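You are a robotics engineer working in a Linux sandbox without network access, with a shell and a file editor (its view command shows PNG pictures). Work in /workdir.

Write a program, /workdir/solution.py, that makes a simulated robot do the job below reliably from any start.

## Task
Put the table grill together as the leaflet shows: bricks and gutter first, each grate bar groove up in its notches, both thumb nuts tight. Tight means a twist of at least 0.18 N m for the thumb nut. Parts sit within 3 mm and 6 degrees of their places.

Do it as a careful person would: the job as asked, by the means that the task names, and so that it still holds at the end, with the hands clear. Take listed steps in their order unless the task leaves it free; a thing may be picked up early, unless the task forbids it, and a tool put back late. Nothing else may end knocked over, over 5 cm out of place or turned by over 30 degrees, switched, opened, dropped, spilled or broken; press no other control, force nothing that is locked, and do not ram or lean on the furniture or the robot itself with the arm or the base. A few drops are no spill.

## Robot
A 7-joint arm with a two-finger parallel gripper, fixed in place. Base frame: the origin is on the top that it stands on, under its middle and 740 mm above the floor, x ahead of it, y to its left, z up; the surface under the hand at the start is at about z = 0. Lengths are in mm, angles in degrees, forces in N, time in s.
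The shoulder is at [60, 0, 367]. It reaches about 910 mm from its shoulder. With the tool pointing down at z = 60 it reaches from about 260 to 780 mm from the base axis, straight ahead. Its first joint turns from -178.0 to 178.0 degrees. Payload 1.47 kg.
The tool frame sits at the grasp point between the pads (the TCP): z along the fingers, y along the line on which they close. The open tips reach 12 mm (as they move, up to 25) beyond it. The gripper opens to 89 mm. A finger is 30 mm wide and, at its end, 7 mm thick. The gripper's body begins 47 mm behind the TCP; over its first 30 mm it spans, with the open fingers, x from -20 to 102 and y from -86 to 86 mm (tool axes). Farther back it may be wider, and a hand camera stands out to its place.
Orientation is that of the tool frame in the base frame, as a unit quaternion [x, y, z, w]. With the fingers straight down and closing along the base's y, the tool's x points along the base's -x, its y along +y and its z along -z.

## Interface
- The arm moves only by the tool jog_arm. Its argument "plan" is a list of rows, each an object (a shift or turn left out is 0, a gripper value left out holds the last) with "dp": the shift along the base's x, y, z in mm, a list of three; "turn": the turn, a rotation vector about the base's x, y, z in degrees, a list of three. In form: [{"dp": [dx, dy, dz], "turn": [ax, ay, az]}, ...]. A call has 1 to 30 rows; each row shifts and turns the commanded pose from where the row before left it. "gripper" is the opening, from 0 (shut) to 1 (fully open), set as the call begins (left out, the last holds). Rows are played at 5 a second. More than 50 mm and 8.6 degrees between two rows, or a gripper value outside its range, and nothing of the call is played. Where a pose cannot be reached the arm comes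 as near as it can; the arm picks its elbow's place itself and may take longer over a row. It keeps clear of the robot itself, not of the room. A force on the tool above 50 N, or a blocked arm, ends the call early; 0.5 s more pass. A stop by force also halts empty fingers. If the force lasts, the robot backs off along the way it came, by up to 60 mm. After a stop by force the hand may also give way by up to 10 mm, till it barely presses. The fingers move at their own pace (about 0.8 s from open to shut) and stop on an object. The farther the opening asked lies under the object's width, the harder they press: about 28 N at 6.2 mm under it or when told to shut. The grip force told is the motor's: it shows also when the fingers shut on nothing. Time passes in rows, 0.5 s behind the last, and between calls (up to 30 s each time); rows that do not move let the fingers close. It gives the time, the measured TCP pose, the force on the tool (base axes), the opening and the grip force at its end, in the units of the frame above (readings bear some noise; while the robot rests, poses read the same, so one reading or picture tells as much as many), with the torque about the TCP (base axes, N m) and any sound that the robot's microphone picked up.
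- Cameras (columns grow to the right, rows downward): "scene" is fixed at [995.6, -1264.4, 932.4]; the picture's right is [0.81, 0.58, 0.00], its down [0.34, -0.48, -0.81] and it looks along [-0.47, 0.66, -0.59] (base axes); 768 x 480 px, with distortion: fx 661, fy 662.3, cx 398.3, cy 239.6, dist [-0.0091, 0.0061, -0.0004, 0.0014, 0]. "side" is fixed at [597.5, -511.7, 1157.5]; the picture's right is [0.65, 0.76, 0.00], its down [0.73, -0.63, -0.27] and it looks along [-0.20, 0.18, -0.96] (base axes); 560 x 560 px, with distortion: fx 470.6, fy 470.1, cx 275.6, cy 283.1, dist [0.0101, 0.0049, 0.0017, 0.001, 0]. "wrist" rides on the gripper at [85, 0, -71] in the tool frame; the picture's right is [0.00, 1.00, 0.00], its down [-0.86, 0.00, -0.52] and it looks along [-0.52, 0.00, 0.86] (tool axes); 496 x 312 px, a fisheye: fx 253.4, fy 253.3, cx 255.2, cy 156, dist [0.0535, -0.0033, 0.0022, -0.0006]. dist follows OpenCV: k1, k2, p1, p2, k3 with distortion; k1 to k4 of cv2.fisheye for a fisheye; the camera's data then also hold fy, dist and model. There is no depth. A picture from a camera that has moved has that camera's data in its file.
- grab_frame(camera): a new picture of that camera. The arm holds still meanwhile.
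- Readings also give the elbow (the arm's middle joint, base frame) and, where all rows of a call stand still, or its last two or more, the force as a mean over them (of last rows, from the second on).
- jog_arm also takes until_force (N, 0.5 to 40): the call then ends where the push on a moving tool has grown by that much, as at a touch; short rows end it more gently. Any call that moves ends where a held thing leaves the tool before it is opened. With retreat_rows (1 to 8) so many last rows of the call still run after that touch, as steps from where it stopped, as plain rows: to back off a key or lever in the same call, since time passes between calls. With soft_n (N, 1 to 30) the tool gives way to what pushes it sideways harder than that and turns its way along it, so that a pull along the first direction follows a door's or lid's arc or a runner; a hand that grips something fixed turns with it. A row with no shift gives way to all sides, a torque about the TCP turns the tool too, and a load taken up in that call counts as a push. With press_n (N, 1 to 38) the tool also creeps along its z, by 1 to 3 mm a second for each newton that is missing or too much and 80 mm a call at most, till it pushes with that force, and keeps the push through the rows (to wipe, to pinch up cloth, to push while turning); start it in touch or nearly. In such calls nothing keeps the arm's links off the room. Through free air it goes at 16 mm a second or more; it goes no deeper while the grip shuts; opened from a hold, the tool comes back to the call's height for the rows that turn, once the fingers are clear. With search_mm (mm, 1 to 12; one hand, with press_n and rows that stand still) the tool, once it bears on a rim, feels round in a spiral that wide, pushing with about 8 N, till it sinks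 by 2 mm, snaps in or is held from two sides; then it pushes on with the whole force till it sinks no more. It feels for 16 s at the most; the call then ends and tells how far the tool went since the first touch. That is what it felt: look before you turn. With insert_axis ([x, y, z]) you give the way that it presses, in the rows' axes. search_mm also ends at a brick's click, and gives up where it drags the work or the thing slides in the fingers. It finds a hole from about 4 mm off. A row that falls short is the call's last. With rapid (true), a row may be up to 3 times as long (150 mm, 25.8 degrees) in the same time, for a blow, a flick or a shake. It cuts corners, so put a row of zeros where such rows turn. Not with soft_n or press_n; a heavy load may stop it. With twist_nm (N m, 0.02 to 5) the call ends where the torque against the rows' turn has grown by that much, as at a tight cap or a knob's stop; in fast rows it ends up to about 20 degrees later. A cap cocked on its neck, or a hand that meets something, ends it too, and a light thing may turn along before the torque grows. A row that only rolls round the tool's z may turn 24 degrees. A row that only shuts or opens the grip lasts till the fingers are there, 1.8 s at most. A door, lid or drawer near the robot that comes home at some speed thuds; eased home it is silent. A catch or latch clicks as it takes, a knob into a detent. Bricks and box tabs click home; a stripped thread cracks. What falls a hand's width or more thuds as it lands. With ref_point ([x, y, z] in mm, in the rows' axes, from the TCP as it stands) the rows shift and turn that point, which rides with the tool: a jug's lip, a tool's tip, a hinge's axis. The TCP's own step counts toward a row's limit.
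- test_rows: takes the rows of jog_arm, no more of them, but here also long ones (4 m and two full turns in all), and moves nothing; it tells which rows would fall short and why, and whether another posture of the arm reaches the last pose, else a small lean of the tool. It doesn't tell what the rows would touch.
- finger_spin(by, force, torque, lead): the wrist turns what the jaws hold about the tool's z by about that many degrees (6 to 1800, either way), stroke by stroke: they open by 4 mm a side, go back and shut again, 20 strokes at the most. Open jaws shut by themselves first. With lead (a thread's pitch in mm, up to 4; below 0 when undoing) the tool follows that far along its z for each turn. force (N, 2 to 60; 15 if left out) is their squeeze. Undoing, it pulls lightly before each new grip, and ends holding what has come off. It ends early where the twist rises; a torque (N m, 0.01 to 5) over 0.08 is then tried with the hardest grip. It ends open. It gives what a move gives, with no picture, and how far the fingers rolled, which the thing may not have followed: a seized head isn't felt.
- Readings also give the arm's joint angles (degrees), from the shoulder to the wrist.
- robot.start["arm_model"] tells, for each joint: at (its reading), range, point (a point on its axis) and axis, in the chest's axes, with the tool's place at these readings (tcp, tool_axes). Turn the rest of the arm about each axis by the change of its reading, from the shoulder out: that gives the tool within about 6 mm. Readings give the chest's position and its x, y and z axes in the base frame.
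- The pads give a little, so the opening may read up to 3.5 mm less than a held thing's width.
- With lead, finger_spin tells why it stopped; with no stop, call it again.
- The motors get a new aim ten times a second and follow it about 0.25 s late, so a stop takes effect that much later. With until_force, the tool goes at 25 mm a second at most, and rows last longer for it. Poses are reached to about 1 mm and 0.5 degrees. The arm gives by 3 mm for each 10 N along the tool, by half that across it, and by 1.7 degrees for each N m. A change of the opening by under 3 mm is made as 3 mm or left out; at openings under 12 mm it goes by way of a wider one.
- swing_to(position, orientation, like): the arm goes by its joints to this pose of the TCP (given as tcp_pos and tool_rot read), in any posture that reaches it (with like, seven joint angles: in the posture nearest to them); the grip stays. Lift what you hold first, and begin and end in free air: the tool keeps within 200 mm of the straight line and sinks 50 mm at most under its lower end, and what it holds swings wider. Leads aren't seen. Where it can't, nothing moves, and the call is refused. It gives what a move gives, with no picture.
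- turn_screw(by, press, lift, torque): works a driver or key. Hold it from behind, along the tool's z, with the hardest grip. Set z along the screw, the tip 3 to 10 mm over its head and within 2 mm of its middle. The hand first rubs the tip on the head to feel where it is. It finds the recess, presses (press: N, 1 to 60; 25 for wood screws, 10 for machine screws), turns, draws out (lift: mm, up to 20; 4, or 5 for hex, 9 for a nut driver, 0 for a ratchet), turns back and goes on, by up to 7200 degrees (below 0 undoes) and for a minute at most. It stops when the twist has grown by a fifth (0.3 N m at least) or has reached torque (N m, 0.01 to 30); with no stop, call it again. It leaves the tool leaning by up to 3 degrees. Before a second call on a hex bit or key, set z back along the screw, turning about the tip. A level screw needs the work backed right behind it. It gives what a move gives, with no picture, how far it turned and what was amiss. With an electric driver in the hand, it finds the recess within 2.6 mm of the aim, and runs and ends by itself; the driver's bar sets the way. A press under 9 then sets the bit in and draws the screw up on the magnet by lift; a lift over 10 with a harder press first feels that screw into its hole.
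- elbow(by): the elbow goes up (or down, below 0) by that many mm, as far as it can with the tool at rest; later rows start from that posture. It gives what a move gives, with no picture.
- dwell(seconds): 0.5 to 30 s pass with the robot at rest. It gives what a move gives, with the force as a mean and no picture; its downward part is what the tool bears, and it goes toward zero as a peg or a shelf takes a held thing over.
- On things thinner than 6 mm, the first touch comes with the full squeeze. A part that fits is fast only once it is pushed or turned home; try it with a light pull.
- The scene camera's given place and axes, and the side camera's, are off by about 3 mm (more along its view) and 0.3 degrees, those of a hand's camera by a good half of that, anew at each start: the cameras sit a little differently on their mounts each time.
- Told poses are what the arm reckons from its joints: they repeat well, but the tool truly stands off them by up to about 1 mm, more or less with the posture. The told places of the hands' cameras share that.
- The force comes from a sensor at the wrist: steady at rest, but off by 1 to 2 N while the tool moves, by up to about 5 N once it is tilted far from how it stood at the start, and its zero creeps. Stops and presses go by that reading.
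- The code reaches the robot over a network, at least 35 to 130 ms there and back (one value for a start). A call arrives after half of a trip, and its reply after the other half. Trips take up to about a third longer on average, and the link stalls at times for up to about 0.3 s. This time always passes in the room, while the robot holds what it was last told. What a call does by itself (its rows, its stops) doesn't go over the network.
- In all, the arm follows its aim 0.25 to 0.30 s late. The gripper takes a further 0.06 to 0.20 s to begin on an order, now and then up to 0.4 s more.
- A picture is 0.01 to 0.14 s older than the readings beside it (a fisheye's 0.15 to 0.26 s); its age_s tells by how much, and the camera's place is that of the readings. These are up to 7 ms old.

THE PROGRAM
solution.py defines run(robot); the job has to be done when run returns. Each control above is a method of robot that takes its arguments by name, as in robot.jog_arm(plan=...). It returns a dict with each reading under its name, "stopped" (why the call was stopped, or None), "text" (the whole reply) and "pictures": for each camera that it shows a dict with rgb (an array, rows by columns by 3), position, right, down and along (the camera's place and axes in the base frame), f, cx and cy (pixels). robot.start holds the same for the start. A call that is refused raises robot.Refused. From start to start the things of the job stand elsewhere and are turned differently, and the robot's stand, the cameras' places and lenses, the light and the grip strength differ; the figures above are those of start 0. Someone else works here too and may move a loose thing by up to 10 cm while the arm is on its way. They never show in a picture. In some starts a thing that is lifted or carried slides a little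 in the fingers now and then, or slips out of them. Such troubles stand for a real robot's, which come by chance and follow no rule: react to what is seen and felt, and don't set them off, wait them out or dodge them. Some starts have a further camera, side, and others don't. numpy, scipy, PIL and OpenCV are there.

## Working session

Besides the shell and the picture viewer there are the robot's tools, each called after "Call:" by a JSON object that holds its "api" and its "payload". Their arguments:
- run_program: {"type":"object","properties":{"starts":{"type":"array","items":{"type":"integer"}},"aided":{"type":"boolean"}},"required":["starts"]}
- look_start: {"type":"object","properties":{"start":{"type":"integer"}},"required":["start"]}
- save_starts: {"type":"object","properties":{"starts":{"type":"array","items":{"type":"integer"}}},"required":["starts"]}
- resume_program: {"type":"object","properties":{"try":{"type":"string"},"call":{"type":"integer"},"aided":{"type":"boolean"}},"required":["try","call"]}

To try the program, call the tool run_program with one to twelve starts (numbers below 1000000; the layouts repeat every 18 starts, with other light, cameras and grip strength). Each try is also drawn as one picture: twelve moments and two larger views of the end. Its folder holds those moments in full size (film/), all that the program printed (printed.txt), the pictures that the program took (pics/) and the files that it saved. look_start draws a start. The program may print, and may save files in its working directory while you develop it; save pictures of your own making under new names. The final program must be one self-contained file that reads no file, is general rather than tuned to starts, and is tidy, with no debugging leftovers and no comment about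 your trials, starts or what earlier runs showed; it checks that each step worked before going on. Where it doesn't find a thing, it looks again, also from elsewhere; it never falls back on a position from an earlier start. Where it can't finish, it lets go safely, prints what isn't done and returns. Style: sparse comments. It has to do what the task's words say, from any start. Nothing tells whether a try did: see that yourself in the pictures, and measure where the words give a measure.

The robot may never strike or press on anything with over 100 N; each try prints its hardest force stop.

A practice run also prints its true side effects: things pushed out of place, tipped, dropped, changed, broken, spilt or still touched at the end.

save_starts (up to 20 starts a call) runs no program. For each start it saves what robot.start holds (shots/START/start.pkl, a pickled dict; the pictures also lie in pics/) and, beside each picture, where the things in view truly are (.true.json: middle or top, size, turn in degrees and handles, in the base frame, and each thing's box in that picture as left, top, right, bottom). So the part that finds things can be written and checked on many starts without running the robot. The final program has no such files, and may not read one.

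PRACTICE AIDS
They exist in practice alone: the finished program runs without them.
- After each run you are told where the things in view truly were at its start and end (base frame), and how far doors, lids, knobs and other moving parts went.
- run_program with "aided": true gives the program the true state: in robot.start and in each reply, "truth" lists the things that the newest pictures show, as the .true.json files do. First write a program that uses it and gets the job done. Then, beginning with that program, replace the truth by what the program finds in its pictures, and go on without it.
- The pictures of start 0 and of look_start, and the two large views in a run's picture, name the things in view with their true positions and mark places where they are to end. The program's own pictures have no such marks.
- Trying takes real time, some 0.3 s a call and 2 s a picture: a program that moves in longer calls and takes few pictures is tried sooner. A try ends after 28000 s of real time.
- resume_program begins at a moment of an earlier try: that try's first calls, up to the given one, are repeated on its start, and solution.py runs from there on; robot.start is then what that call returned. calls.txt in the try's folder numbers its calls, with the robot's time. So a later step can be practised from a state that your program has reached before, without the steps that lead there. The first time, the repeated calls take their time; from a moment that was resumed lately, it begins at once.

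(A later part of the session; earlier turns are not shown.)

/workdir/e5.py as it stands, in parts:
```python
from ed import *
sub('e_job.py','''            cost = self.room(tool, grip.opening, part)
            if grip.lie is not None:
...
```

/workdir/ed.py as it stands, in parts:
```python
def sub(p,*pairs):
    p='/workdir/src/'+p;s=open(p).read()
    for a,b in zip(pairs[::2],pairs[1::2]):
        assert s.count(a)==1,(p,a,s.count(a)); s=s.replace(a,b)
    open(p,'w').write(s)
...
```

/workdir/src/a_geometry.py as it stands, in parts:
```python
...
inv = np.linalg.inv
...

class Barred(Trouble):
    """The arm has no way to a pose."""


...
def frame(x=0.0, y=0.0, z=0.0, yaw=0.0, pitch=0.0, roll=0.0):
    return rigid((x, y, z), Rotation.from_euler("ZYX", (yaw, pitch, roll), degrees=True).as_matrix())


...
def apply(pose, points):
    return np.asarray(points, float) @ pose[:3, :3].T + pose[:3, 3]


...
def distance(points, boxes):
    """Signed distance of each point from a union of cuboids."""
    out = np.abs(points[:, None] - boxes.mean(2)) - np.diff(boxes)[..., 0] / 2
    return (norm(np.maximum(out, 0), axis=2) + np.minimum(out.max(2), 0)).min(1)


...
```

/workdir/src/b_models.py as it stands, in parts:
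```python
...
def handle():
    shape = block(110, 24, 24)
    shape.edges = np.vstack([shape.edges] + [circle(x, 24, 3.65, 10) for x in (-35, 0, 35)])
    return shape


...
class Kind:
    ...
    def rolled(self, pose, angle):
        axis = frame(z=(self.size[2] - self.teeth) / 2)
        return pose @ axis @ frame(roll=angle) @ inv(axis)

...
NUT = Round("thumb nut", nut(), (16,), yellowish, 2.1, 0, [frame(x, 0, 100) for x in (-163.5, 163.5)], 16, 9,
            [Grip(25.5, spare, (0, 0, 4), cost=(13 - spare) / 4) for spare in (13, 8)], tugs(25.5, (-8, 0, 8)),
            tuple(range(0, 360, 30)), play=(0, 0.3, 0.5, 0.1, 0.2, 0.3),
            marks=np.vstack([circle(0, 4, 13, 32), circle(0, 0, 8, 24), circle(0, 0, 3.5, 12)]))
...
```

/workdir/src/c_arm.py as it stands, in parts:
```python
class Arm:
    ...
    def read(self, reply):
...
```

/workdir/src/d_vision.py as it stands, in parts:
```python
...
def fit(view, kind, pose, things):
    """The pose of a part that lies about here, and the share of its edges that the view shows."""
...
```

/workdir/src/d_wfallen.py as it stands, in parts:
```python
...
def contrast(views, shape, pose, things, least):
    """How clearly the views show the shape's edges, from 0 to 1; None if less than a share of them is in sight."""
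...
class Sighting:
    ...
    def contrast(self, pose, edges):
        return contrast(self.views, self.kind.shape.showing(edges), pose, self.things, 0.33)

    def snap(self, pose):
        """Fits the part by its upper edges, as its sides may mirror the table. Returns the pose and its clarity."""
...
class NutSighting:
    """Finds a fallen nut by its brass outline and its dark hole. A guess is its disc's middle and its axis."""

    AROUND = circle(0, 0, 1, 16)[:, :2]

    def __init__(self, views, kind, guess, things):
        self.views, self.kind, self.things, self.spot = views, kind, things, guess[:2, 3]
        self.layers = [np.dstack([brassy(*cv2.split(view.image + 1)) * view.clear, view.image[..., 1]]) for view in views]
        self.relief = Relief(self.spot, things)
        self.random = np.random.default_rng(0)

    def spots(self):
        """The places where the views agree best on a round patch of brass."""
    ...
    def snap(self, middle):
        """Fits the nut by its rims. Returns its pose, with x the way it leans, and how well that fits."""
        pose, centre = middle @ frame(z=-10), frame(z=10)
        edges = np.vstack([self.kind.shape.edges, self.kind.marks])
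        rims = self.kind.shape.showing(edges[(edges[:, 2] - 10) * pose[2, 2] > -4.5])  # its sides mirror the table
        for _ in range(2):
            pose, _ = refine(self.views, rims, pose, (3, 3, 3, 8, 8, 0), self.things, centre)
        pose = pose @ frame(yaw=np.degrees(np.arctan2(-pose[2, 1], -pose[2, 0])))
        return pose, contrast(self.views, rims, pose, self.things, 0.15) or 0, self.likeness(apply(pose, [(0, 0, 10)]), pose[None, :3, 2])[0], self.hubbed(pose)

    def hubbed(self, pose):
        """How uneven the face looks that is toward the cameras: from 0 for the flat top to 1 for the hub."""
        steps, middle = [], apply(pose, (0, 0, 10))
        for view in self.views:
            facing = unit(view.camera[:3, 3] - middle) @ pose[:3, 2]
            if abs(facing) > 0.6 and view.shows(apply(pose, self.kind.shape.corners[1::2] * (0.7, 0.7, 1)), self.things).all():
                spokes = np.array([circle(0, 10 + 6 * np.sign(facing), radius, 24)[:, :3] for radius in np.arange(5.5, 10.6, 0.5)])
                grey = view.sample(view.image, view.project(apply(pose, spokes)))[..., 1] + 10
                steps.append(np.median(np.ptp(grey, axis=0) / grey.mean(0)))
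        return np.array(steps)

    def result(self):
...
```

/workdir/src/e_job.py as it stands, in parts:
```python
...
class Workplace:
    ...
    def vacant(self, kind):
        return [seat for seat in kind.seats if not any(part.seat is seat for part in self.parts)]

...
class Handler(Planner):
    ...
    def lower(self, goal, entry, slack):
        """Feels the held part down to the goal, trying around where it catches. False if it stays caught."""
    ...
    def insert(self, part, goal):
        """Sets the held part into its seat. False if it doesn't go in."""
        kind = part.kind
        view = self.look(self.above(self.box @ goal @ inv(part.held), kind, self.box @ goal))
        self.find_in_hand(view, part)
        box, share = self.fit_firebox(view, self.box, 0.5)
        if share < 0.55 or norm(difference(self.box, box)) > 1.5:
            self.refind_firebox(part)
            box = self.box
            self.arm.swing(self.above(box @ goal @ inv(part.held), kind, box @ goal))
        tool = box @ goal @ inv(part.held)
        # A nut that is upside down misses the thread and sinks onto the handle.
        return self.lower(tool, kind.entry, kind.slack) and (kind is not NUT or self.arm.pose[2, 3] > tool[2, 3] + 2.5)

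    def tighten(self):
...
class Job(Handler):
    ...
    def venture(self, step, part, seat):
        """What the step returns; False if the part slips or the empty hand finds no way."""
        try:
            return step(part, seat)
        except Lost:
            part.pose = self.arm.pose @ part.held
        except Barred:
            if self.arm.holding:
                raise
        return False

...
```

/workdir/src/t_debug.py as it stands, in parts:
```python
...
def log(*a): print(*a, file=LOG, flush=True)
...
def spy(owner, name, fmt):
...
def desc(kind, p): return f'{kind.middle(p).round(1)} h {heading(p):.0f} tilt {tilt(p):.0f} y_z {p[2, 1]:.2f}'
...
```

```bash
cd /workdir && cat src/t_debug.py; cat mk.sh mkf.sh; cat t.py; cat sn.py
```

```text
import pickle, time, os, traceback
np.set_printoptions(precision=2, suppress=True, linewidth=200)
LOG = open('log.txt', 'w'); VIEWS = []; NCALL = [0]; T0 = time.time()
def log(*a): print(*a, file=LOG, flush=True)
def v6(p): return to_vector(p)
KNOWN = ("joints allow a turn about the tool's z of", 'stopped', 'text', 't', 'tcp_pos', 'tool_rot', 'ft_force', 'mean force', 'wrist_torque', 'gripper_width', 'gripper_force', 'joint angles', 'elbow', 'chest position', 'chest axes', 'pictures', 'truth')
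class Proxy:
    def __init__(s, r): s.r = r; s.start = r.start; s.Refused = r.Refused; s._g = 0
    def __getattr__(s, n):
        def call(**k):
            NCALL[0] += 1
            try: r = getattr(s.r, n)(**k)
            except s.Refused as e: log('REFUSED', NCALL[0], n, np.round(k.get('position', 0)), np.round(k.get('like', 0)), e); raise
            if n != 'grab_frame':
                if n == 'finger_spin': log('    TEXT', r['stopped'])
                o = {a: b for a, b in k.items() if a not in ('plan', 'like', 'orientation', 'position')}
                log(f"    #{NCALL[0]} t={r.get('t')} {n} {len(k.get('plan', ()))} {o} p={r['tcp_pos']} w={r['gripper_width']}/{r['gripper_force']} F={r['ft_force']} M={r['wrist_torque']}" + (f" J={np.round(r['joint angles']).astype(int)}" if n == 'swing_to' else ''), (r['stopped'] or '')[:70],
                    *[f'{a}={b}' for a, b in r.items() if a not in KNOWN and 'stopped' not in a])
            s.last = r; s.grip = r.get('gripper_force', getattr(s, '_g', 0)); s._g = s.grip
            return r
        return call
def spy(owner, name, fmt):
    f = owner[name] if isinstance(owner, dict) else getattr(owner, name)
    def g(*a, **k):
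        r = f(*a, **k)
        try: fmt(r, *a, **k)
        except Exception: log(traceback.format_exc())
        return r
    if isinstance(owner, dict): owner[name] = g
    else: setattr(owner, name, g)
def state(job):
    return dict(newracks=True, correction=job.correction, box=job.box, area=job.area, racks=[(s is BAR_RACK, p) for s, p in job.racks], model=job.arm.model, chest=job.arm.chest, aim=job.arm.aim,
                parts=[(LEAFLET_ORDER.index(p.kind), p.pose, p.seat) for p in job.parts])
def on_look(view, job, *a):
    view.n = NCALL[0]
    pickle.dump(dict(pic=job.arm.robot.last['pictures']['wrist'], pose=job.arm.pose, w=job.arm.width, state=state(job), truth=job.arm.robot.last.get('truth')), open(f'view{NCALL[0]:04d}.pkl', 'wb'))
    log(f'  LOOK {NCALL[0]}', 'aim error', difference(job.arm.aim, job.arm.pose))
    for t in job.arm.robot.last.get('truth') or ():
        c = apply(inv(job.arm.pose), t['centre'])
        if norm(c) < 85 and job.arm.robot.grip > 5: log('  TRUE in hand', t['name'], c, 'yaw %.0f' % ((t['yaw'] - heading(job.arm.pose) + 45) % 90 - 45), 'tilt', t['tilt'])
spy(Job, 'look', on_look)
def shape_name(s): return next((k.name for k in LEAFLET_ORDER if k.shape is s), 'box')
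def on_refine(r, views, shape, pose, spread, things=(), axes=np.eye(4), credit=0):
    if len(views) > 1: return
    log(f'  refine {shape_name(shape)} share {r[1]:.2f} change', v6(inv(pose @ axes) @ r[0] @ axes), 'at', r[0][:3, 3], '%.2f' % heading(r[0]))
    pickle.dump((views[0].n, shape_name(shape), pose, r[0]), open('fits.pkl', 'ab'))
spy(globals(), 'refine', on_refine)
spy(globals(), 'slide', lambda r, view, shape, pose, *a: log('  slide %.2f' % (inv(pose) @ r)[0, 3]))
spy(globals(), 'search', lambda r, view, shape, *a: log('  search', shape_name(shape), np.array([x[0] for x in r])))
spy(Job, 'plan', lambda r, job, part, grips, *a, **k: log(f'  plan {part.kind.name}', r and f'grip {grips.index(r.grip)} take psi %.0f give psi %.0f' % (heading(r.take @ r.grip.pose), heading(job.box @ r.goal @ r.grip.pose))))
spy(Job, 'refind_firebox', lambda r, job, part: log('  REFIND'))
_lower = Job.lower
def lower(job, goal, entry, slack):
    arm = job.arm; mv = arm.move; tries = []
    def move(pose, step=30.0, **o):
        r = mv(pose, step, **o)
        if o.get('until_force') == 1.5:
            d = difference(goal, arm.pose); R = job.box[:3, :3].T
            tries.append(1); log('  TRY uvz', R @ d[:3], 'rot', R @ d[3:], 'F', R @ arm.force, 'M', R @ arm.torque)
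        return r
    arm.move = move
    try: r = _lower(job, goal, entry, slack)
    finally: del arm.move
    log('  LOWER', r, len(tries))
    if r and FEEL and entry in (12, 22, 35) and arm.holding:
        home = arm.aim; arm.move(raised(home, 4)); mid = arm.aim; out = []
        for axis in (0, 1):
            e = job.box[:3, axis]; ends = []
            for sign in (1, -1):
                arm.move(frame(*e * 3.5 * sign) @ mid, step=0.5, until_force=1.5)
                ends.append(difference(goal, arm.pose)[:3] @ e); arm.move(mid)
            out += ['uv'[axis], np.array(ends), 'mid %.2f' % np.mean(ends)]
        log('  WINDOW', entry, *out); arm.move(home, step=1)
    return r
Job.lower = lower
spy(Job, 'pick', lambda r, job, part, grip: log('  HELD', r))
spy(Job, 'find_in_hand', lambda r, job, view, part: log('  INHAND', part.kind.name, '0 lifted'))
spy(Job, 'is_still_there', lambda r, job, part: log('  THERE', part.kind.name, r))
spy(Job, 'draw_out', lambda r, job, part, *a: log('DRAWN', part.kind.name))
spy(Job, 'put_down', lambda r, *a: log('PUT BACK'))
spy(Job, 'is_seated', lambda r, *a: log('  SEATED', r))
_prepare = Job.prepare
def prepare(job):
    _prepare(job)
Job.prepare = prepare
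FEEL = False; EXTRA = []
def on_install(r, job, kind):
    log(f'DONE {kind.name} call {NCALL[0]} real {time.time() - T0:.0f}')
    pickle.dump(state(job), open(f'state{NCALL[0]:04d}.pkl', 'wb'))
spy(Job, 'install', on_install)
spy(Job, 'prepare', lambda r, job: (log('PREPARED call', NCALL[0], v6(job.correction), [job.missing(k) for k in LEAFLET_ORDER]), pickle.dump(state(job), open(f'state{NCALL[0]:04d}.pkl', 'wb'))))
def restore(robot, path):
    s = pickle.load(open(path, 'rb')); robot.start = dict(robot.start, arm_model=s['model']); robot.start['chest position'] = s['chest']
    NCALL[0] = int(path[-8:-4]); job = Job(robot); job.arm.aim = s['aim']
    job.correction, job.box, job.area, job.racks = s['correction'], s['box'], s['area'], [(BAR_RACK if k else RAIL_RACK, p) for k, p in s['racks']]
    if not s.get('newracks'): job.racks = [(r, frame(*np.mean(P, 0)[:2, 3], 0, heading(P[0]))) for r in (RAIL_RACK, BAR_RACK) if (P := [p for a, p in job.racks[:11] if a is r and (r is RAIL_RACK or p[1, 3] < -400)])]
    job.arm.keep_out = FIREPLACE + job.box[:3, 3:]
    job.parts = [Part(LEAFLET_ORDER[k], p, None if q is None else min(LEAFLET_ORDER[k].seats, key=lambda x: norm(x - q))) for k, p, q in s['parts']]
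    return job
def desc(kind, p): return f'{kind.middle(p).round(1)} h {heading(p):.0f} tilt {tilt(p):.0f} y_z {p[2, 1]:.2f}'
def true_near(job, kind, p):
    T = [t for t in job.arm.robot.last.get('truth') or () if kind.name.split()[-1] in t['name']]
    t = min(T, key=lambda t: norm(np.array(t['centre']) - kind.middle(p)), default=None)
    return t and (t['centre'], t['yaw'], t['tilt'])
_around = Job.look_around
def around(job, kind, pose):
    views = _around(job, kind, pose); job.seen = [v.n for v in views]; return views
Job.look_around = around
_sight = Job.sight
def sight(job, part):
    guess = part.pose; r = _sight(job, part)
    log('SIGHT', part.kind.name, r, job.seen, desc(part.kind, part.pose), 'true', true_near(job, part.kind, part.pose))
    pickle.dump(dict(kind=LEAFLET_ORDER.index(part.kind), fell=guess, found=r and part.pose, views=job.seen, truth=job.arm.robot.last.get('truth'), part=job.parts.index(part), label=LABEL[0]), open(f'drop{NCALL[0]:04d}.pkl', 'wb'))
    return r
Job.sight = sight; LABEL = [None]
spy(Sighting, 'discover', lambda r, *a: log('  discover', np.array([x[0] for x in r])))
spy(Sighting, 'settle', lambda r, *a: log('  settle %.2f' % r[1]))
spy(Job, 'shove', lambda r, job, part, tool, change: log('SHOVE', part.kind.name, tool[:3, 3], change[:2, 3]))
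spy(Job, 'is_settled', lambda r, job, part: log('SETTLED', r, part.seat is not None))
spy(Job, 'transfer', lambda r, job, part, plan: log('TRANSFER', r, desc(part.kind, job.box @ plan.goal)))
_retrieve = Job.retrieve
CURRENT = [None]
def retrieve(job, part, seat):
    CURRENT[0] = part
    log('FELL', NCALL[0], part.kind.name, 'from', part.pose[:3, 3].round()); pickle.dump(dict(state(job), fallen=job.parts.index(part)), open(f'state{NCALL[0]:04d}.pkl', 'wb'))
    _retrieve(job, part, seat)
Job.retrieve = retrieve
_insert = Job.insert
def insert(job, part, goal):
    """Lets the held part fall somewhere on its way, if the test asks for it."""
    key = (part.kind.name, len(job.vacant(part.kind)))
    if not DROPS or key in DROPPED or RNG[0].random() > DROPS.get(part.kind, 0):
        DROPPED.add(key); return _insert(job, part, goal)
    DROPPED.add(key); arm, rng = job.arm, RNG[0]
    end = job.above(job.box @ goal @ inv(part.held), part.kind, job.box @ goal)
    j0, j1, f = arm.posture(arm.aim), arm.posture(end), np.clip(rng.uniform(-0.3, 1.1), 0, 1)
    arm.swing(arm.forward(j0 + f * (j1 - j0))[0]); arm.holding = None
    arm.wait(5, gripper=min(1, (arm.width + 30) / 88)); log('FORCED', part.kind.name, 'f %.2f' % f)
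    raise Lost('forced')
Job.insert = insert; DROPS = None; DROPPED = set(); RNG = [None]
def rolltest(job, kind):
    """Lays a part on the bench in each roll, and looks at it."""
    part = max(job.loose(kind), key=lambda each: norm(each.pose[:2, 3]))
    LABEL[0] = part.pose; ok = job.sight(part); LABEL[0] = None
    part.pose = frame(*kind.middle(part.pose)[:2], kind.rest, heading(part.pose))
    plan = job.plan_transfer(part, [g for g in kind.fetching_grips if tilt(g.lie) < 1], np.eye(4), kind.tipping_grips)
    if not plan or not job.transfer(part, plan): log('ROLLTEST no fetch'); return
    for angle in (90, 180, -90, 0):
        now = [g for g in kind.tipping_grips if tilt(part.pose @ g.lie) < 25]
        then = [g for g in kind.tipping_grips if tilt(frame(roll=angle) @ g.lie) < 1]
        plan = job.plan_transfer(part, now, frame(pitch=90), then)
        if not plan or not job.transfer(part, plan): log('ROLLTEST failed'); return
        plan = job.plan_transfer(part, then, np.eye(4), kind.tipping_grips)
        if not plan or not job.transfer(part, plan): log('ROLLTEST failed'); return
        LABEL[0] = want = part.pose; job.sight(part); LABEL[0] = None
        log('ROLL', kind.name, angle, 'error', difference(want @ frame(z=kind.size[2] / 2), part.pose @ frame(z=kind.size[2] / 2)))
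        part.pose = min((kind.rolled(part.pose @ frame(yaw=y), a) for a in (0, 90, 180, 270) for y in (0, 180)), key=lambda p: norm(difference(want, p)[3:]))
    job.is_settled(part)
ROLLS = ()
def run(robot):
    robot = Proxy(robot); RNG[0] = np.random.default_rng(int(robot.start['pictures']['wrist']['rgb'].sum()) if 'wrist' in robot.start['pictures'] else 0)
    try:
        if RESUME:
            job = restore(robot, RESUME); fallen = pickle.load(open(RESUME, 'rb')).get('fallen')
            if fallen is not None:
                part = job.parts[fallen]; DROPPED.add((part.kind.name, len(job.vacant(part.kind)))); job.retrieve(part, job.vacant(part.kind)[0])
        else: job = Job(robot); job.prepare()
        for kind in LEAFLET_ORDER[:UPTO]:
            if kind in ROLLS: rolltest(job, kind)
            while job.vacant(kind):
                try: job.install(kind)
                except Trouble as e:
                    if not DROPS or kind is RAIL or job.arm.holding or 'stopped' in str(e): raise
                    log(f'DONE {kind.name} GAVEUP {NCALL[0]} Trouble: {e}'); job.look(); robot.grab_frame(camera='scene')
                    if CURRENT[0] in job.parts: job.parts.remove(CURRENT[0]); job.racks.append((kind.shape, CURRENT[0].pose))
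                    job.parts.append(Part(kind, np.eye(4), job.vacant(kind)[0]))
        for kind in LEAFLET_ORDER[UPTO:]:
            if kind in ROLLS: rolltest(job, kind)
    except Exception:
        log(traceback.format_exc()); print(traceback.format_exc()[-100:]); robot.grab_frame(camera='scene')
    job.withdraw(); print([len(job.vacant(k)) for k in LEAFLET_ORDER])
#!/bin/bash
# mk.sh upto [resume state]
cd /workdir; cat src/[a-g]_*.py src/t_debug.py > solution.py; echo "UPTO=$1; RESUME='$2'; $3" >> solution.py; python -c "import ast;ast.parse(open('solution.py').read())"
#!/bin/bash
cd /workdir; cat src/[a-g]_*.py > solution.py; python -c "import ast;ast.parse(open('solution.py').read())"; wc solution.py
exec(open("/workdir/se.py").read().split("def one(d)")[0].replace('return Sighting(','return NutSighting('))
def one(a):
    r,n,*own=a.split(':');d=next(d for d in drops(r.replace('_','_start')) if int(d['name'][3:])==int(n));S=build(d)
    if own: S.things=[t for t in S.things if t[0] is not NUT.shape];S.spot=np.array(eval(own[0]),float);sp=S.spots;S.spots=lambda:[p for p in sp() if norm(p[:2]-S.spot)<20]
    R=S.result()
    return a[4:11]+' '+(' | '.join(f'z{NUT.middle(p)[2]:.0f} t{tilt(p):.0f} c{c:.2f} l{l:.2f} {h}' for p,c,l,h in R) if R else 'none')
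from multiprocessing import Pool
with Pool(2) as p: print(*p.map(one,sys.argv[1:],1),sep='\n')
"""sn.py RUNS: nut sightings offline, with crops"""
exec(open("/workdir/se.py").read().split("def one(d)")[0].replace('return Sighting(','return NutSighting('))
def one(i):
    d=D[i];S=build(d);kind=NUT;t0=time.time();key=d['dir'][-2:]+':'+d['name'][3:].lstrip('0')
    if S is None: return key+' few',None
    F=[(*S.settle(p,u),0) for p in S.spots() for u in (1,-1)];F=[f for f in F if all(gap(NUT.shape,f[1],*t,0)>-4 for t in S.things)];S.rims=NUT.shape.showing(np.vstack([NUT.shape.edges,NUT.marks]))
    if not F: return key+' none',None
    F.sort(key=lambda f:-f[0]-2*f[2]);s,p,c=F[0];ims=[]
    for v in S.views:
        im=cv2.copyMakeBorder(draw(v,[(S.rims,p)],3),99,99,99,99,0);x,y=np.clip((v.project(kind.middle(p))*3).astype(int),0,(1480,930))+99;ims.append(im[y-62:y+62,x-62:x+62])
    im=np.hstack(ims+[0*ims[0]]*(3-len(ims)));cv2.putText(im,f'{key} t{tilt(p):.0f} {s:.2f}',(2,12),0,.45,(255,255,255))
    return f"{key} {kind.middle(p).round().astype(int)} t{tilt(p):.0f} "+' '.join(f'{s:.2f}/{tilt(q):.0f}' for s,q,c in F[:3])+f' {time.time()-t0:.0f}s',im
D=[];seen=set()
for pat in sys.argv[1].split(','):
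    for d in drops(pat.replace('_','_start')+'*'):
        k=(d['dir'],tuple((d['fell'][:3,3]/25).round()))
        if d['kind'] is NUT and (k not in seen or len(sys.argv)>3): seen.add(k);D.append(d)
D=eval('D['+(sys.argv[2] if len(sys.argv)>2 else ':')+']')
from multiprocessing import Pool
with Pool(2) as p: R=p.map(one,range(len(D)),1)
if len(sys.argv)<5: print(*[r[0] for r in R],sep='\n')
sheet([r[1] for r in R if r[1] is not None],4)
```

```bash
cd /workdir && cat > /tmp/e.py <<'EOF'
from ed import *
s=open('src/d_wfallen.py').read()
i=s.index('        return pose, contrast(self.views, rims, pose')
s=s[:i]+'''        return pose, contrast(self.views, rims, pose, self.things, 0.15) or 0

    def result(self):
        """The nut's pose; None if the views don't show it. One that has been laid down keeps its side."""
        fits = [(score, middle) for score, middle in map(self.settle, self.spots())
                if all(distance(apply(inv(pose), middle[None, :3, 3]), shape.solid)[0] > 2 for shape, pose in self.things)]
        score, middle = max(fits, key=lambda fit: fit[0], default=(0, None))
        if score < 0.7:
            return None
        uprightness = 0.3 * self.guess[2, 2] * (self.guess[2, 3] < 30) - 0.06
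        fits = (self.snap(guess @ frame(pitch=flip)) for guess in (middle, frame(*middle[:3, 3])) for flip in (0, 180))
        return max(fits, key=lambda fit: fit[1] + uprightness * fit[0][2, 2])[0]
'''
s=s.replace("self.views, self.kind, self.things, self.spot = views, kind, things, guess[:2, 3]","self.views, self.kind, self.things, self.guess, self.spot = views, kind, things, guess, guess[:2, 3]")
s=s.replace('''its dark hole. A guess is its disc's middle and its axis."""''','''its dark hole."""''')
open('src/d_wfallen.py','w').write(s)
sub('a_geometry.py','''class Barred(Trouble):''','''class UpsideDown(Trouble):
    """The held nut has missed its thread."""


class Barred(Trouble):''')
sub('e_job.py','''        # A nut that is upside down misses the thread and sinks onto the handle.
        return self.lower(tool, kind.entry, kind.slack) and (kind is not NUT or self.arm.pose[2, 3] > tool[2, 3] + 2.5)
''','''        entered = self.lower(tool, kind.entry, kind.slack)
        if kind is NUT and self.arm.pose[2, 3] < tool[2, 3] + 2.5:
            raise UpsideDown("a thumb nut sank past its thread")
        return entered
''','''            part.pose = self.arm.pose @ part.held
        except Barred:''','''            part.pose = self.arm.pose @ part.held
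        except UpsideDown:
            part.pose = part.kind.rolled(part.pose, 180)
        except Barred:''')
EOF
python /tmp/e.py; cat ed.py; ls runs 2>/dev/null | tail -3; ls; grep -n "DONE handle\|DONE thumb\|FELL" */039_start58/log.txt | tail -20
```

```text
def sub(p,*pairs):
    p='/workdir/src/'+p;s=open(p).read()
    for a,b in zip(pairs[::2],pairs[1::2]):
        assert s.count(a)==1,(p,a,s.count(a)); s=s.replace(a,b)
    open(p,'w').write(s)
def cut(p,a,b,new):
    p='/workdir/src/'+p;s=open(p).read();assert s.count(a)==1,(a,s.count(a));i=s.index(a);j=s.index(b,i+1) if b else len(s)
    open(p,'w').write(s[:i]+new+s[j:])
039_start57
039_start58
039_start59
ba.py
base.py
bench.pkl
bench.py
bench_old.pkl
bias.py
boxF.pkl
boxfit.pkl
boxfit_old.pkl
cal.pkl
cand.pkl
cand.py
cp.py
dbox.py
dd.py
dev.py
dimfit.py
disc.pkl
disc2.pkl
dr.py
e1.py
e2.py
e3.py
e4.py
e5.py
ed.py
ev.py
fg.py
final_032.py
fp.py
geo.py
ghosts.pkl
ghosts.py
he0.npy
ih.py
ih2.py
ins.py
lg.py
mk.sh
mkf.sh
mkx.sh
mont.py
off.py
pics
pl.py
rect.py
runs
sc.log
sc.pkl
sc.py
sc_old.pkl
se.pkl
se.py
se.txt
seg.py
shots
sl.pkl
sl.py
slides.py
sm.py
sn.py
solution.py
sq.py
sr.py
src
src_old020
src_old023
src_old025
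src_old027
src_old028
src_old030
src_old031
src_old032
src_old037
src_old038
start0
sv.py
t.py
t2.py
t3.py
tgt.npy
tr.py
up.py
v
v1.py
vd.py
vw.py
x.py
471:FELL 232 grate bar from [ 478. -613.  162.]
890:FELL 508 grate bar from [ 378. -610.  119.]
1054:FELL 600 grate bar from [ 324. -495.  183.]
1410:FELL 832 handle from [ 373. -411.  156.]
1504:DONE handle call 895 real 1778
1549:FELL 921 handle from [506. -25. 150.]
1603:DONE handle call 955 real 1877
1643:DONE thumb nut call 980 real 2151
1683:DONE thumb nut call 1005 real 2427
```

```bash
cd /workdir && for s in 54 55 56 57 58 59; do echo $s $(grep "DONE handle" 039_start$s/log.txt | tail -1) $(grep -c GAVEUP 039_start$s/log.txt); done; ls 039_start58/state09*; python - <<'EOF'
from ed import *
sub('t_debug.py','''    key = (part.kind.name, len(job.vacant(part.kind)))
    if not DROPS''','''    key = (part.kind.name, len(job.vacant(part.kind)))
    COUNT[key] = COUNT.get(key, 0) + 1
    if COUNT[key] <= REPEAT: DROPPED.discard(key)
    if not DROPS''','Job.insert = insert; DROPS = None;','Job.insert = insert; COUNT = {}; REPEAT = 1; DROPS = None;')
sub('t_debug.py',"spy(Job, 'shove',","spy(NutSighting, 'settle', lambda r, *a: log('  nutspot %.2f' % r[0], r[1][:3, 3].round()) if r[0] > 0.5 else 0)\nspy(NutSighting, 'snap', lambda r, *a: log('  nutsnap %.2f' % r[1], desc(NUT, r[0])))\nspy(Job, 'shove',")
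EOF
./mk.sh 7 /workdir/039_start58/state0955.pkl 'DROPS={NUT:1}; REPEAT=3'
```

```text
54
55
56
57
58
59grep: 039_start54/log.txt: No such file or directory
grep: 039_start54/log.txt: No such file or directory
grep: 039_start55/log.txt: No such file or directory
grep: 039_start55/log.txt: No such file or directory
grep: 039_start56/log.txt: No such file or directory
grep: 039_start56/log.txt: No such file or directory
grep: 039_start57/log.txt: No such file or directory
grep: 039_start57/log.txt: No such file or directory
grep: 039_start58/log.txt: No such file or directory
grep: 039_start58/log.txt: No such file or directory
grep: 039_start59/log.txt: No such file or directory
grep: 039_start59/log.txt: No such file or directory
ls: cannot access '039_start58/state09*': No such file or directory
```

```bash
cd /workdir && ls -d 039_start58 runs/039*; ls -la 039_start58 | head; for s in 54 55 56 57 58 59; do f=$(find runs/039_start$s -name log.txt); echo $s $f $(grep "DONE handle" $f | tail -1) $(grep -c GAVEUP $f); done
```

```text
runs/039_start54
runs/039_start55
runs/039_start56
runs/039_start57
runs/039_start58
runs/039_start59
54 runs/039_start54/log.txt DONE handle call 1292 real 2315 0
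55 runs/039_start55/log.txt DONE handle call 1172 real 2454 1
56 runs/039_start56/log.txt DONE handle call 1253 real 2458 1
57 runs/039_start57/log.txt DONE handle call 1021 real 2296 2
58 runs/039_start58/log.txt DONE handle call 955 real 1877 0
59 runs/039_start59/log.txt DONE handle call 1541 real 3223 3ls: cannot access '039_start58': No such file or directory
ls: cannot access '039_start58': No such file or directory
```

```bash
cd /workdir && ./mk.sh 7 /workdir/runs/039_start58/state0955.pkl 'DROPS={NUT:1}; REPEAT=3'; ls runs/039_start58/state09*; sed -n 955,957p runs/039_start58/calls.txt | cut -c1-150; cat dr.py | head -30
```

```text
runs/039_start58/state0921.pkl
runs/039_start58/state0955.pkl
runs/039_start58/state0980.pkl
955 1682.0 s grab_frame
956 1683.8 s jog_arm
957 1685.4 s swing_to
"""one line per fall"""
import sys,re,glob
tot=[0,0]
for d in sorted(sum((glob.glob(f'/workdir/runs/{p}*') for p in sys.argv[1].split(',')),[])):
    cur=None;out=[];err=''
    for l in open(d+'/log.txt'):
        if l.startswith('FORCED'): f=l.split()[-1]; cur=(cur or '')+f' <F{f}>'
        elif 'left the tool' in l: cur=(cur or '')+' <slip>'
        if l.startswith('FELL'): cur=(cur or '')+f' {l.split()[1]}:'+l.split(' from')[0].split()[-1]
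        if cur is None: continue
        if l.startswith('SIGHT'):
            m=re.search(r'(True|False) \[.*?\] \[(.*?)\] h (\S+) tilt (\S+) y_z (\S+) true (.*)',l)
            p=[float(x) for x in m.group(2).split()];t=eval(m.group(6))
            bad=t and sum((a-b)**2 for a,b in zip(p,t[0]))>64
            cur+=' s' if m.group(1)=='False' else f' S({p[0]:.0f},{p[1]:.0f},{p[2]:.0f},t{m.group(4)})'+('?' if bad else '') if 'S(' not in cur.split('T')[-1] or bad else ' S'
        if l.startswith('TRANSFER'): cur+=' T' if 'True' in l else ' t'
        if l.startswith('DRAWN') or l.startswith('SHOVE'): cur+=' D'
        if l.startswith('  LOWER False'): cur+=' L!'
        if l.startswith('  SEATED False'): cur+=' NS'
        if l.startswith('REFUSED'): cur+=' REF'
        if 'leant' in l: cur+=' LEANT'
        if l.startswith('DONE'):
            ok='GAVEUP' not in l;tot[ok]+=1
            out.append(('  ok ' if ok else '  XX ')+re.sub(r'( s){3,}',lambda m:f' s*{len(m.group(0))//2}',cur)+('' if ok else ' '+l.split('Trouble:')[1].strip()[-22:]));cur=None
        if 'Trouble:' in l or 'Error' in l: err=l.strip()[-70:]
    if cur: out.append('  XX '+re.sub(r'( s){3,}',lambda m:f' s*{len(m.group(0))//2}',cur)+' END '+err);tot[0]+=1
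    print(d.split('/')[-1]);print('\n'.join(o[:260] for o in out if len(sys.argv)<3 or 'XX' in o or '?' in o))
print('failed, ok',tot)
```

Call:
{"api": "resume_program", "payload": {"try": "039_start58", "call": 955, "aided": true}}

```text
start 58: the program ran to its end; ended at 2371 s after 387 calls; force stops 0; side effects: tg nut2 on the floor; tg bar2 was dropped, not set down; tg nut2 was dropped, not set down; tg bar8 was dropped, not set down; picture: runs/040_start58/film.png
truly, at the start (base frame, mm): grill firebox middle [314.0, -294.0, 58.0], turned 95.0 degrees; firebrick middle [532.0, -466.0, 11.0], turned 178.0 degrees; firebrick middle [505.0, -376.0, 11.0], turned 168.0 degrees; firebrick middle [499.0, -281.0, 11.0], turned 175.0 degrees; fat gutter middle [338.0, 99.0, 11.0], turned -179.0 degrees; notched rail middle [362.0, -65.0, 20.0], turned -176.0 degrees; notched rail middle [359.0, -21.0, 20.0], turned -176.0 degrees; wind shield middle [356.0, 25.0, 50.0], turned -176.0 degrees; grate bar middle [520.0, -638.0, 18.0], turned 169.0 degrees; grate bar middle [485.0, -632.0, 18.0], turned 169.0 degrees; grate bar middle [449.0, -625.0, 18.0], turned 169.0 degrees; grate bar middle [414.0, -618.0, 18.0], turned 169.0 degrees; grate bar middle [379.0, -612.0, 18.0], turned 169.0 degrees; grate bar middle [343.0, -605.0, 18.0], turned 169.0 degrees; grate bar middle [308.0, -598.0, 18.0], turned 169.0 degrees; grate bar middle [272.0, -592.0, 18.0], turned 169.0 degrees
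truly, at the end (base frame, mm): grill firebox middle [314.0, -294.0, 58.0], turned 95.0 degrees; firebrick middle [294.0, -296.0, 40.0], turned 95.0 degrees; firebrick middle [301.0, -374.0, 40.0], turned -85.0 degrees; firebrick middle [288.0, -217.0, 40.0], turned 94.0 degrees; fat gutter middle [409.0, -286.0, 57.0], turned -86.0 degrees; notched rail middle [359.0, -290.0, 79.0], turned 95.0 degrees; notched rail middle [269.0, -297.0, 79.0], turned 95.0 degrees; wind shield middle [208.0, -303.0, 109.0], turned 95.0 degrees; grate bar middle [322.0, -398.0, 90.0], turned 95.0 degrees; grate bar middle [319.0, -368.0, 90.0], turned 96.0 degrees; grate bar middle [317.0, -339.0, 90.0], turned 96.0 degrees; grate bar middle [315.0, -309.0, 90.0], turned 96.0 degrees; grate bar middle [312.0, -279.0, 90.0], turned 95.0 degrees; grate bar middle [310.0, -249.0, 90.0], turned 95.0 degrees; grate bar middle [309.0, -219.0, 90.0], turned -86.0 degrees; grate bar middle [304.0, -189.0, 90.0], turned 95.0 degrees
[0, 0, 0, 0, 0, 0, 0]
```

```bash
cd /workdir; python dr.py 040; grep -v "^    #\|LOOK\|search\|refine\|TRY\|slide" runs/040_start58/log.txt | cut -c1-170 | head -120
```

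```text
040_start58
  ok  <F0.10> 968:nut S(478,-242,8,t0) S <F0.34> 1001:nut s S s*5 S s*6 <F0.79> 1154:nut S S <slip> S S T S(492,-207,8,t0) S
failed, ok [0, 1]
  plan thumb nut grip 0 take psi 30 give psi 5
  THERE thumb nut True
  HELD True
FORCED thumb nut f 0.10
FELL 968 thumb nut from [ 477. -244.  155.]
  nutspot 1.56 [ 478. -243.   12.]
  nutspot 1.53 [ 481. -166.   10.]
  nutspot 1.53 [ 481. -166.   11.]
  nutspot 1.56 [ 478. -243.   12.]
  nutspot 1.56 [ 477. -243.   12.]
  nutspot 1.53 [ 481. -166.   11.]
  nutspot 1.53 [ 481. -166.   11.]
  nutspot 1.53 [ 481. -166.   11.]
  nutsnap 0.86 [ 477.5 -242.7    7.9] h -87 tilt 3 y_z -0.00
  nutsnap 0.54 [ 477.6 -242.8   11.3] h -103 tilt 176 y_z -0.00
  nutsnap 0.86 [ 477.2 -242.9    8. ] h -45 tilt 3 y_z 0.00
  nutsnap 0.54 [ 477.4 -242.9   11.3] h -68 tilt 178 y_z 0.00
SIGHT thumb nut True [972, 975, 978] [ 477.5 -242.3    8. ] h -87 tilt 0 y_z 0.00 true None
  nutspot 1.57 [ 477. -243.   11.]
  nutspot 1.55 [ 480. -166.   11.]
  nutspot 1.54 [ 480. -166.   10.]
  nutspot 1.54 [ 480. -166.   11.]
  nutspot 1.55 [ 480. -166.   10.]
  nutspot 1.57 [ 477. -243.   11.]
  nutspot 1.57 [ 477. -243.   11.]
  nutsnap 0.87 [ 477.  -243.9    8. ] h 48 tilt 5 y_z -0.00
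  nutsnap 0.56 [ 477.2 -243.7   11.6] h 39 tilt 175 y_z 0.00
  nutsnap 0.87 [ 477.  -243.9    8. ] h 46 tilt 5 y_z 0.00
  nutsnap 0.56 [ 477.2 -243.7   11.8] h 39 tilt 174 y_z 0.00
SIGHT thumb nut True [982, 985, 988] [ 476.5 -244.3    8. ] h 46 tilt 0 y_z 0.00 true None
SETTLED True False
  plan thumb nut grip 0 take psi 16 give psi 5
  THERE thumb nut True
  HELD True
FORCED thumb nut f 0.34
FELL 1001 thumb nut from [ 436. -324.  157.]
  nutspot 1.40 [ 481. -165.    8.]
  nutspot 1.39 [ 481. -166.    9.]
  nutspot 1.40 [ 481. -166.    8.]
  nutspot 1.39 [ 481. -166.    9.]
  nutspot 1.39 [ 481. -165.    8.]
SIGHT thumb nut False [1005, 1008, 1011] [ 436.2 -323.8  165. ] h 12 tilt 0 y_z -0.00 true None
  nutspot 1.46 [ 481. -165.   12.]
  nutspot 1.46 [ 481. -165.   12.]
  nutspot 1.46 [ 481. -165.   12.]
  nutspot 1.45 [ 481. -166.   12.]
  nutspot 0.94 [ 483. -172.   20.]
  nutspot 1.46 [ 481. -165.   12.]
  nutspot 1.46 [ 481. -165.   11.]
  nutspot 1.46 [ 481. -165.   12.]
  nutsnap 0.89 [ 480.2 -166.     8.3] h -12 tilt 4 y_z -0.00
  nutsnap 0.54 [ 480.9 -167.1   14. ] h 30 tilt 176 y_z -0.00
  nutsnap 0.89 [ 480.3 -166.     8.3] h -22 tilt 4 y_z 0.00
  nutsnap 0.57 [ 480.7 -166.4   12.9] h -11 tilt 175 y_z -0.00
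SIGHT thumb nut True [1015, 1018, 1021] [ 479.6 -165.9    8. ] h -12 tilt 0 y_z 0.00 true None
  nutspot 1.57 [ 480. -166.   11.]
  nutspot 1.57 [ 480. -166.   11.]
  nutspot 1.57 [ 480. -166.   12.]
  nutspot 1.57 [ 480. -166.   11.]
  nutspot 1.57 [ 480. -166.   11.]
  nutspot 1.57 [ 480. -166.   11.]
SIGHT thumb nut False [1025, 1028, 1031] [ 479.6 -165.9    8. ] h -12 tilt 0 y_z 0.00 true None
  nutspot 1.56 [ 480. -166.   12.]
  nutspot 1.56 [ 480. -166.   13.]
  nutspot 1.56 [ 480. -166.   11.]
  nutspot 1.56 [ 480. -166.   12.]
  nutspot 1.56 [ 480. -166.   12.]
  nutspot 1.56 [ 480. -166.   12.]
  nutspot 1.56 [ 480. -166.   12.]
  nutspot 1.56 [ 480. -166.   12.]
SIGHT thumb nut False [1035, 1038, 1041] [ 501.2 -211.2  165. ] h 12 tilt 0 y_z -0.00 true None
  nutspot 1.08 [ 480. -167.   13.]
  nutspot 0.52 [ 229. -204.   15.]
  nutspot 1.08 [ 480. -168.   13.]
  nutspot 0.53 [ 339. -167.   99.]
  nutspot 1.08 [ 480. -167.   13.]
SIGHT thumb nut False [1045, 1048, 1051] [ 371.2 -211.2  165. ] h 12 tilt 0 y_z -0.00 true None
  nutspot 1.21 [ 481. -167.    9.]
  nutspot 1.21 [ 481. -167.    9.]
  nutspot 0.82 [ 477. -171.   17.]
  nutspot 0.55 [ 268. -286.   21.]
  nutspot 0.55 [ 263. -334.   19.]
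  nutspot 0.55 [ 288. -420.   95.]
  nutspot 0.56 [ 263. -374.   21.]
SIGHT thumb nut False [1055, 1058, 1061] [ 306.2 -323.8  165. ] h 12 tilt 0 y_z -0.00 true None
  nutspot 1.11 [ 481. -167.   10.]
  nutspot 1.11 [ 481. -167.   10.]
  nutspot 0.55 [ 360. -413.   96.]
  nutspot 0.51 [ 253. -361.   23.]
  nutspot 0.52 [ 283. -347.   91.]
  nutspot 0.55 [ 251. -324.   12.]
SIGHT thumb nut False [1065, 1068, 1071] [ 371.2 -436.4  165. ] h 12 tilt 0 y_z -0.00 true None
  nutspot 1.26 [ 480. -164.    7.]
  nutspot 1.26 [ 480. -164.    7.]
  nutspot 1.27 [ 480. -163.    7.]
  nutspot 1.26 [ 480. -163.    7.]
  nutspot 0.91 [ 481. -171.   23.]
  nutspot 1.25 [ 480. -164.    8.]
  nutsnap 0.89 [ 480.7 -165.9    8.1] h -7 tilt 3 y_z 0.00
  nutsnap 0.62 [ 481.3 -166.5   13. ] h -3 tilt 176 y_z -0.00
  nutsnap 0.88 [ 480.8 -165.9    8.1] h -4 tilt 3 y_z 0.00
  nutsnap 0.62 [ 481.2 -166.6   13.1] h 9 tilt 176 y_z -0.00
SIGHT thumb nut True [1075, 1078, 1081] [ 480.2 -165.9    8. ] h -7 tilt 0 y_z 0.00 true None
  nutspot 1.57 [ 480. -166.   11.]
  nutspot 1.57 [ 480. -166.   11.]
  nutspot 1.57 [ 480. -166.   11.]
  nutspot 1.57 [ 480. -166.   11.]
  nutspot 1.57 [ 480. -166.   11.]
  nutspot 1.57 [ 480. -166.   11.]
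  nutspot 1.57 [ 480. -166.   11.]
SIGHT thumb nut False [1085, 1088, 1091] [ 480.2 -165.9    8. ] h -7 tilt 0 y_z 0.00 true None
  nutspot 1.37 [ 480. -166.   11.]
  nutspot 1.36 [ 480. -166.   10.]
  nutspot 1.36 [ 480. -166.   11.]
  nutspot 1.36 [ 480. -166.   10.]
  nutspot 1.37 [ 480. -166.   10.]
  nutspot 1.37 [ 480. -166.   10.]
  nutspot 1.37 [ 480. -166.   11.]
  nutspot 1.20 [ 481. -166.   13.]
SIGHT thumb nut False [1095, 1098, 1101] [566.2 -98.6 165. ] h 12 tilt 0 y_z -0.00 true None
```

```bash
cd /workdir && grep -v "^    #\|LOOK\|search\|refine\|slide\|nutspot" runs/040_start58/log.txt | cut -c1-170 | sed -n '42,120p'
```

```text
SIGHT thumb nut False [1125, 1128, 1131] [ 306.2 -549.   165. ] h 12 tilt 0 y_z -0.00 true None
SIGHT thumb nut False [1135, 1138, 1141] [ 566.2 -549.   165. ] h 12 tilt 0 y_z -0.00 true None
  plan thumb nut grip 0 take psi 30 give psi 5
  THERE thumb nut True
  HELD True
FORCED thumb nut f 0.79
FELL 1154 thumb nut from [ 364. -404.  161.]
  nutsnap 0.76 [ 365.4 -407.2  105.4] h -86 tilt 15 y_z -0.00
  nutsnap 0.48 [ 365.3 -408.5  109.4] h -66 tilt 162 y_z -0.00
  nutsnap 0.75 [ 364.9 -407.3  105.4] h -71 tilt 15 y_z 0.00
  nutsnap 0.47 [ 365.3 -408.5  109.5] h -65 tilt 163 y_z -0.00
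SIGHT thumb nut True [1158, 1161, 1164] [ 365.4 -407.2  105.4] h -86 tilt 15 y_z -0.00 true None
  nutsnap 0.72 [ 365.3 -407.6  106.5] h -74 tilt 19 y_z 0.00
  nutsnap 0.42 [ 366.2 -408.7  111.2] h -70 tilt 161 y_z -0.00
  nutsnap 0.72 [ 365.4 -407.6  106.4] h -76 tilt 19 y_z -0.00
  nutsnap 0.44 [ 365.6 -408.8  109.8] h -77 tilt 171 y_z 0.00
SIGHT thumb nut True [1168, 1171, 1174] [ 365.4 -407.6  106.4] h -76 tilt 19 y_z -0.00 true None
SETTLED False False
  plan thumb nut grip 8 take psi -96 give psi -145
  nutsnap 0.75 [ 367.  -409.   105.9] h -63 tilt 14 y_z -0.00
  nutsnap 0.33 [ 368.2 -409.7  111.6] h 43 tilt 157 y_z 0.00
  nutsnap 0.74 [ 367.  -408.8  106.2] h -68 tilt 16 y_z -0.00
  nutsnap 0.45 [ 367.7 -409.9  110.2] h -57 tilt 164 y_z -0.00
SIGHT thumb nut True [1187, 1190, 1193] [ 367.  -409.   105.9] h -63 tilt 14 y_z -0.00 true None
  nutsnap 0.76 [ 367.7 -408.3  106.3] h -87 tilt 17 y_z -0.00
  nutsnap 0.45 [ 367.3 -409.5  110. ] h -117 tilt 167 y_z -0.00
  nutsnap 0.74 [ 367.7 -408.3  106.3] h -86 tilt 17 y_z 0.00
  nutsnap 0.45 [ 367.3 -409.5  110. ] h -116 tilt 167 y_z -0.00
SIGHT thumb nut True [1197, 1200, 1203] [ 367.7 -408.3  106.3] h -87 tilt 17 y_z -0.00 true None
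SETTLED False False
  plan thumb nut grip 2 take psi -148 give psi -115
  HELD True
  TRY uvz [-0.12  0.02 -0.11] rot [ 0.07  0.13 -0.16] F [-0.27  0.42  0.6 ] M [-0.04 -0.05  0.  ]
  LOWER True 1
PUT BACK
TRANSFER True [ 492.4 -208.1    8. ] h -115 tilt 0 y_z -0.00
  nutsnap 0.87 [ 492.2 -208.1    8.5] h -78 tilt 6 y_z -0.00
  nutsnap 0.54 [ 492.2 -208.6   12.2] h -74 tilt 175 y_z -0.00
  nutsnap 0.85 [ 492.  -208.3    8.4] h -56 tilt 5 y_z -0.00
  nutsnap 0.54 [ 492.2 -208.6   12.1] h -56 tilt 176 y_z -0.00
SIGHT thumb nut True [1226, 1229, 1232] [ 492.  -207.3    8. ] h -78 tilt 0 y_z 0.00 true None
  nutsnap 0.85 [ 492.4 -209.4    7. ] h 79 tilt 5 y_z -0.00
  nutsnap 0.52 [ 492.5 -209.3   10.4] h 84 tilt 172 y_z -0.00
  nutsnap 0.83 [ 492.2 -209.     7.1] h 65 tilt 3 y_z -0.00
  nutsnap 0.53 [ 492.3 -209.1   10.1] h 68 tilt 174 y_z 0.00
SIGHT thumb nut True [1236, 1239, 1242] [ 492.3 -210.     8. ] h 79 tilt 0 y_z 0.00 true None
SETTLED True False
  plan thumb nut grip 0 take psi -41 give psi 5
  THERE thumb nut True
  HELD True
  INHAND thumb nut 0 lifted
  TRY uvz [ 0.13 -0.03 14.58] rot [ 0.16 -0.05 -0.03] F [-0.45  0.64 -0.1 ] M [-0.06 -0.05 -0.01]
  TRY uvz [-0.08 -0.11  5.78] rot [ 0.16 -0.05 -0.03] F [-0.05  0.61  0.4 ] M [-0.04 -0.06 -0.01]
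  LOWER True 2
    TEXT None
    TEXT None
    TEXT the twist at the wrist rose to the torque asked for
DONE thumb nut call 1269 real 2069
DONE thumb nut GAVEUP 1302 Trouble: no thumb nut was found
DONE thumb nut GAVEUP 1338 Trouble: no thumb nut was found
```

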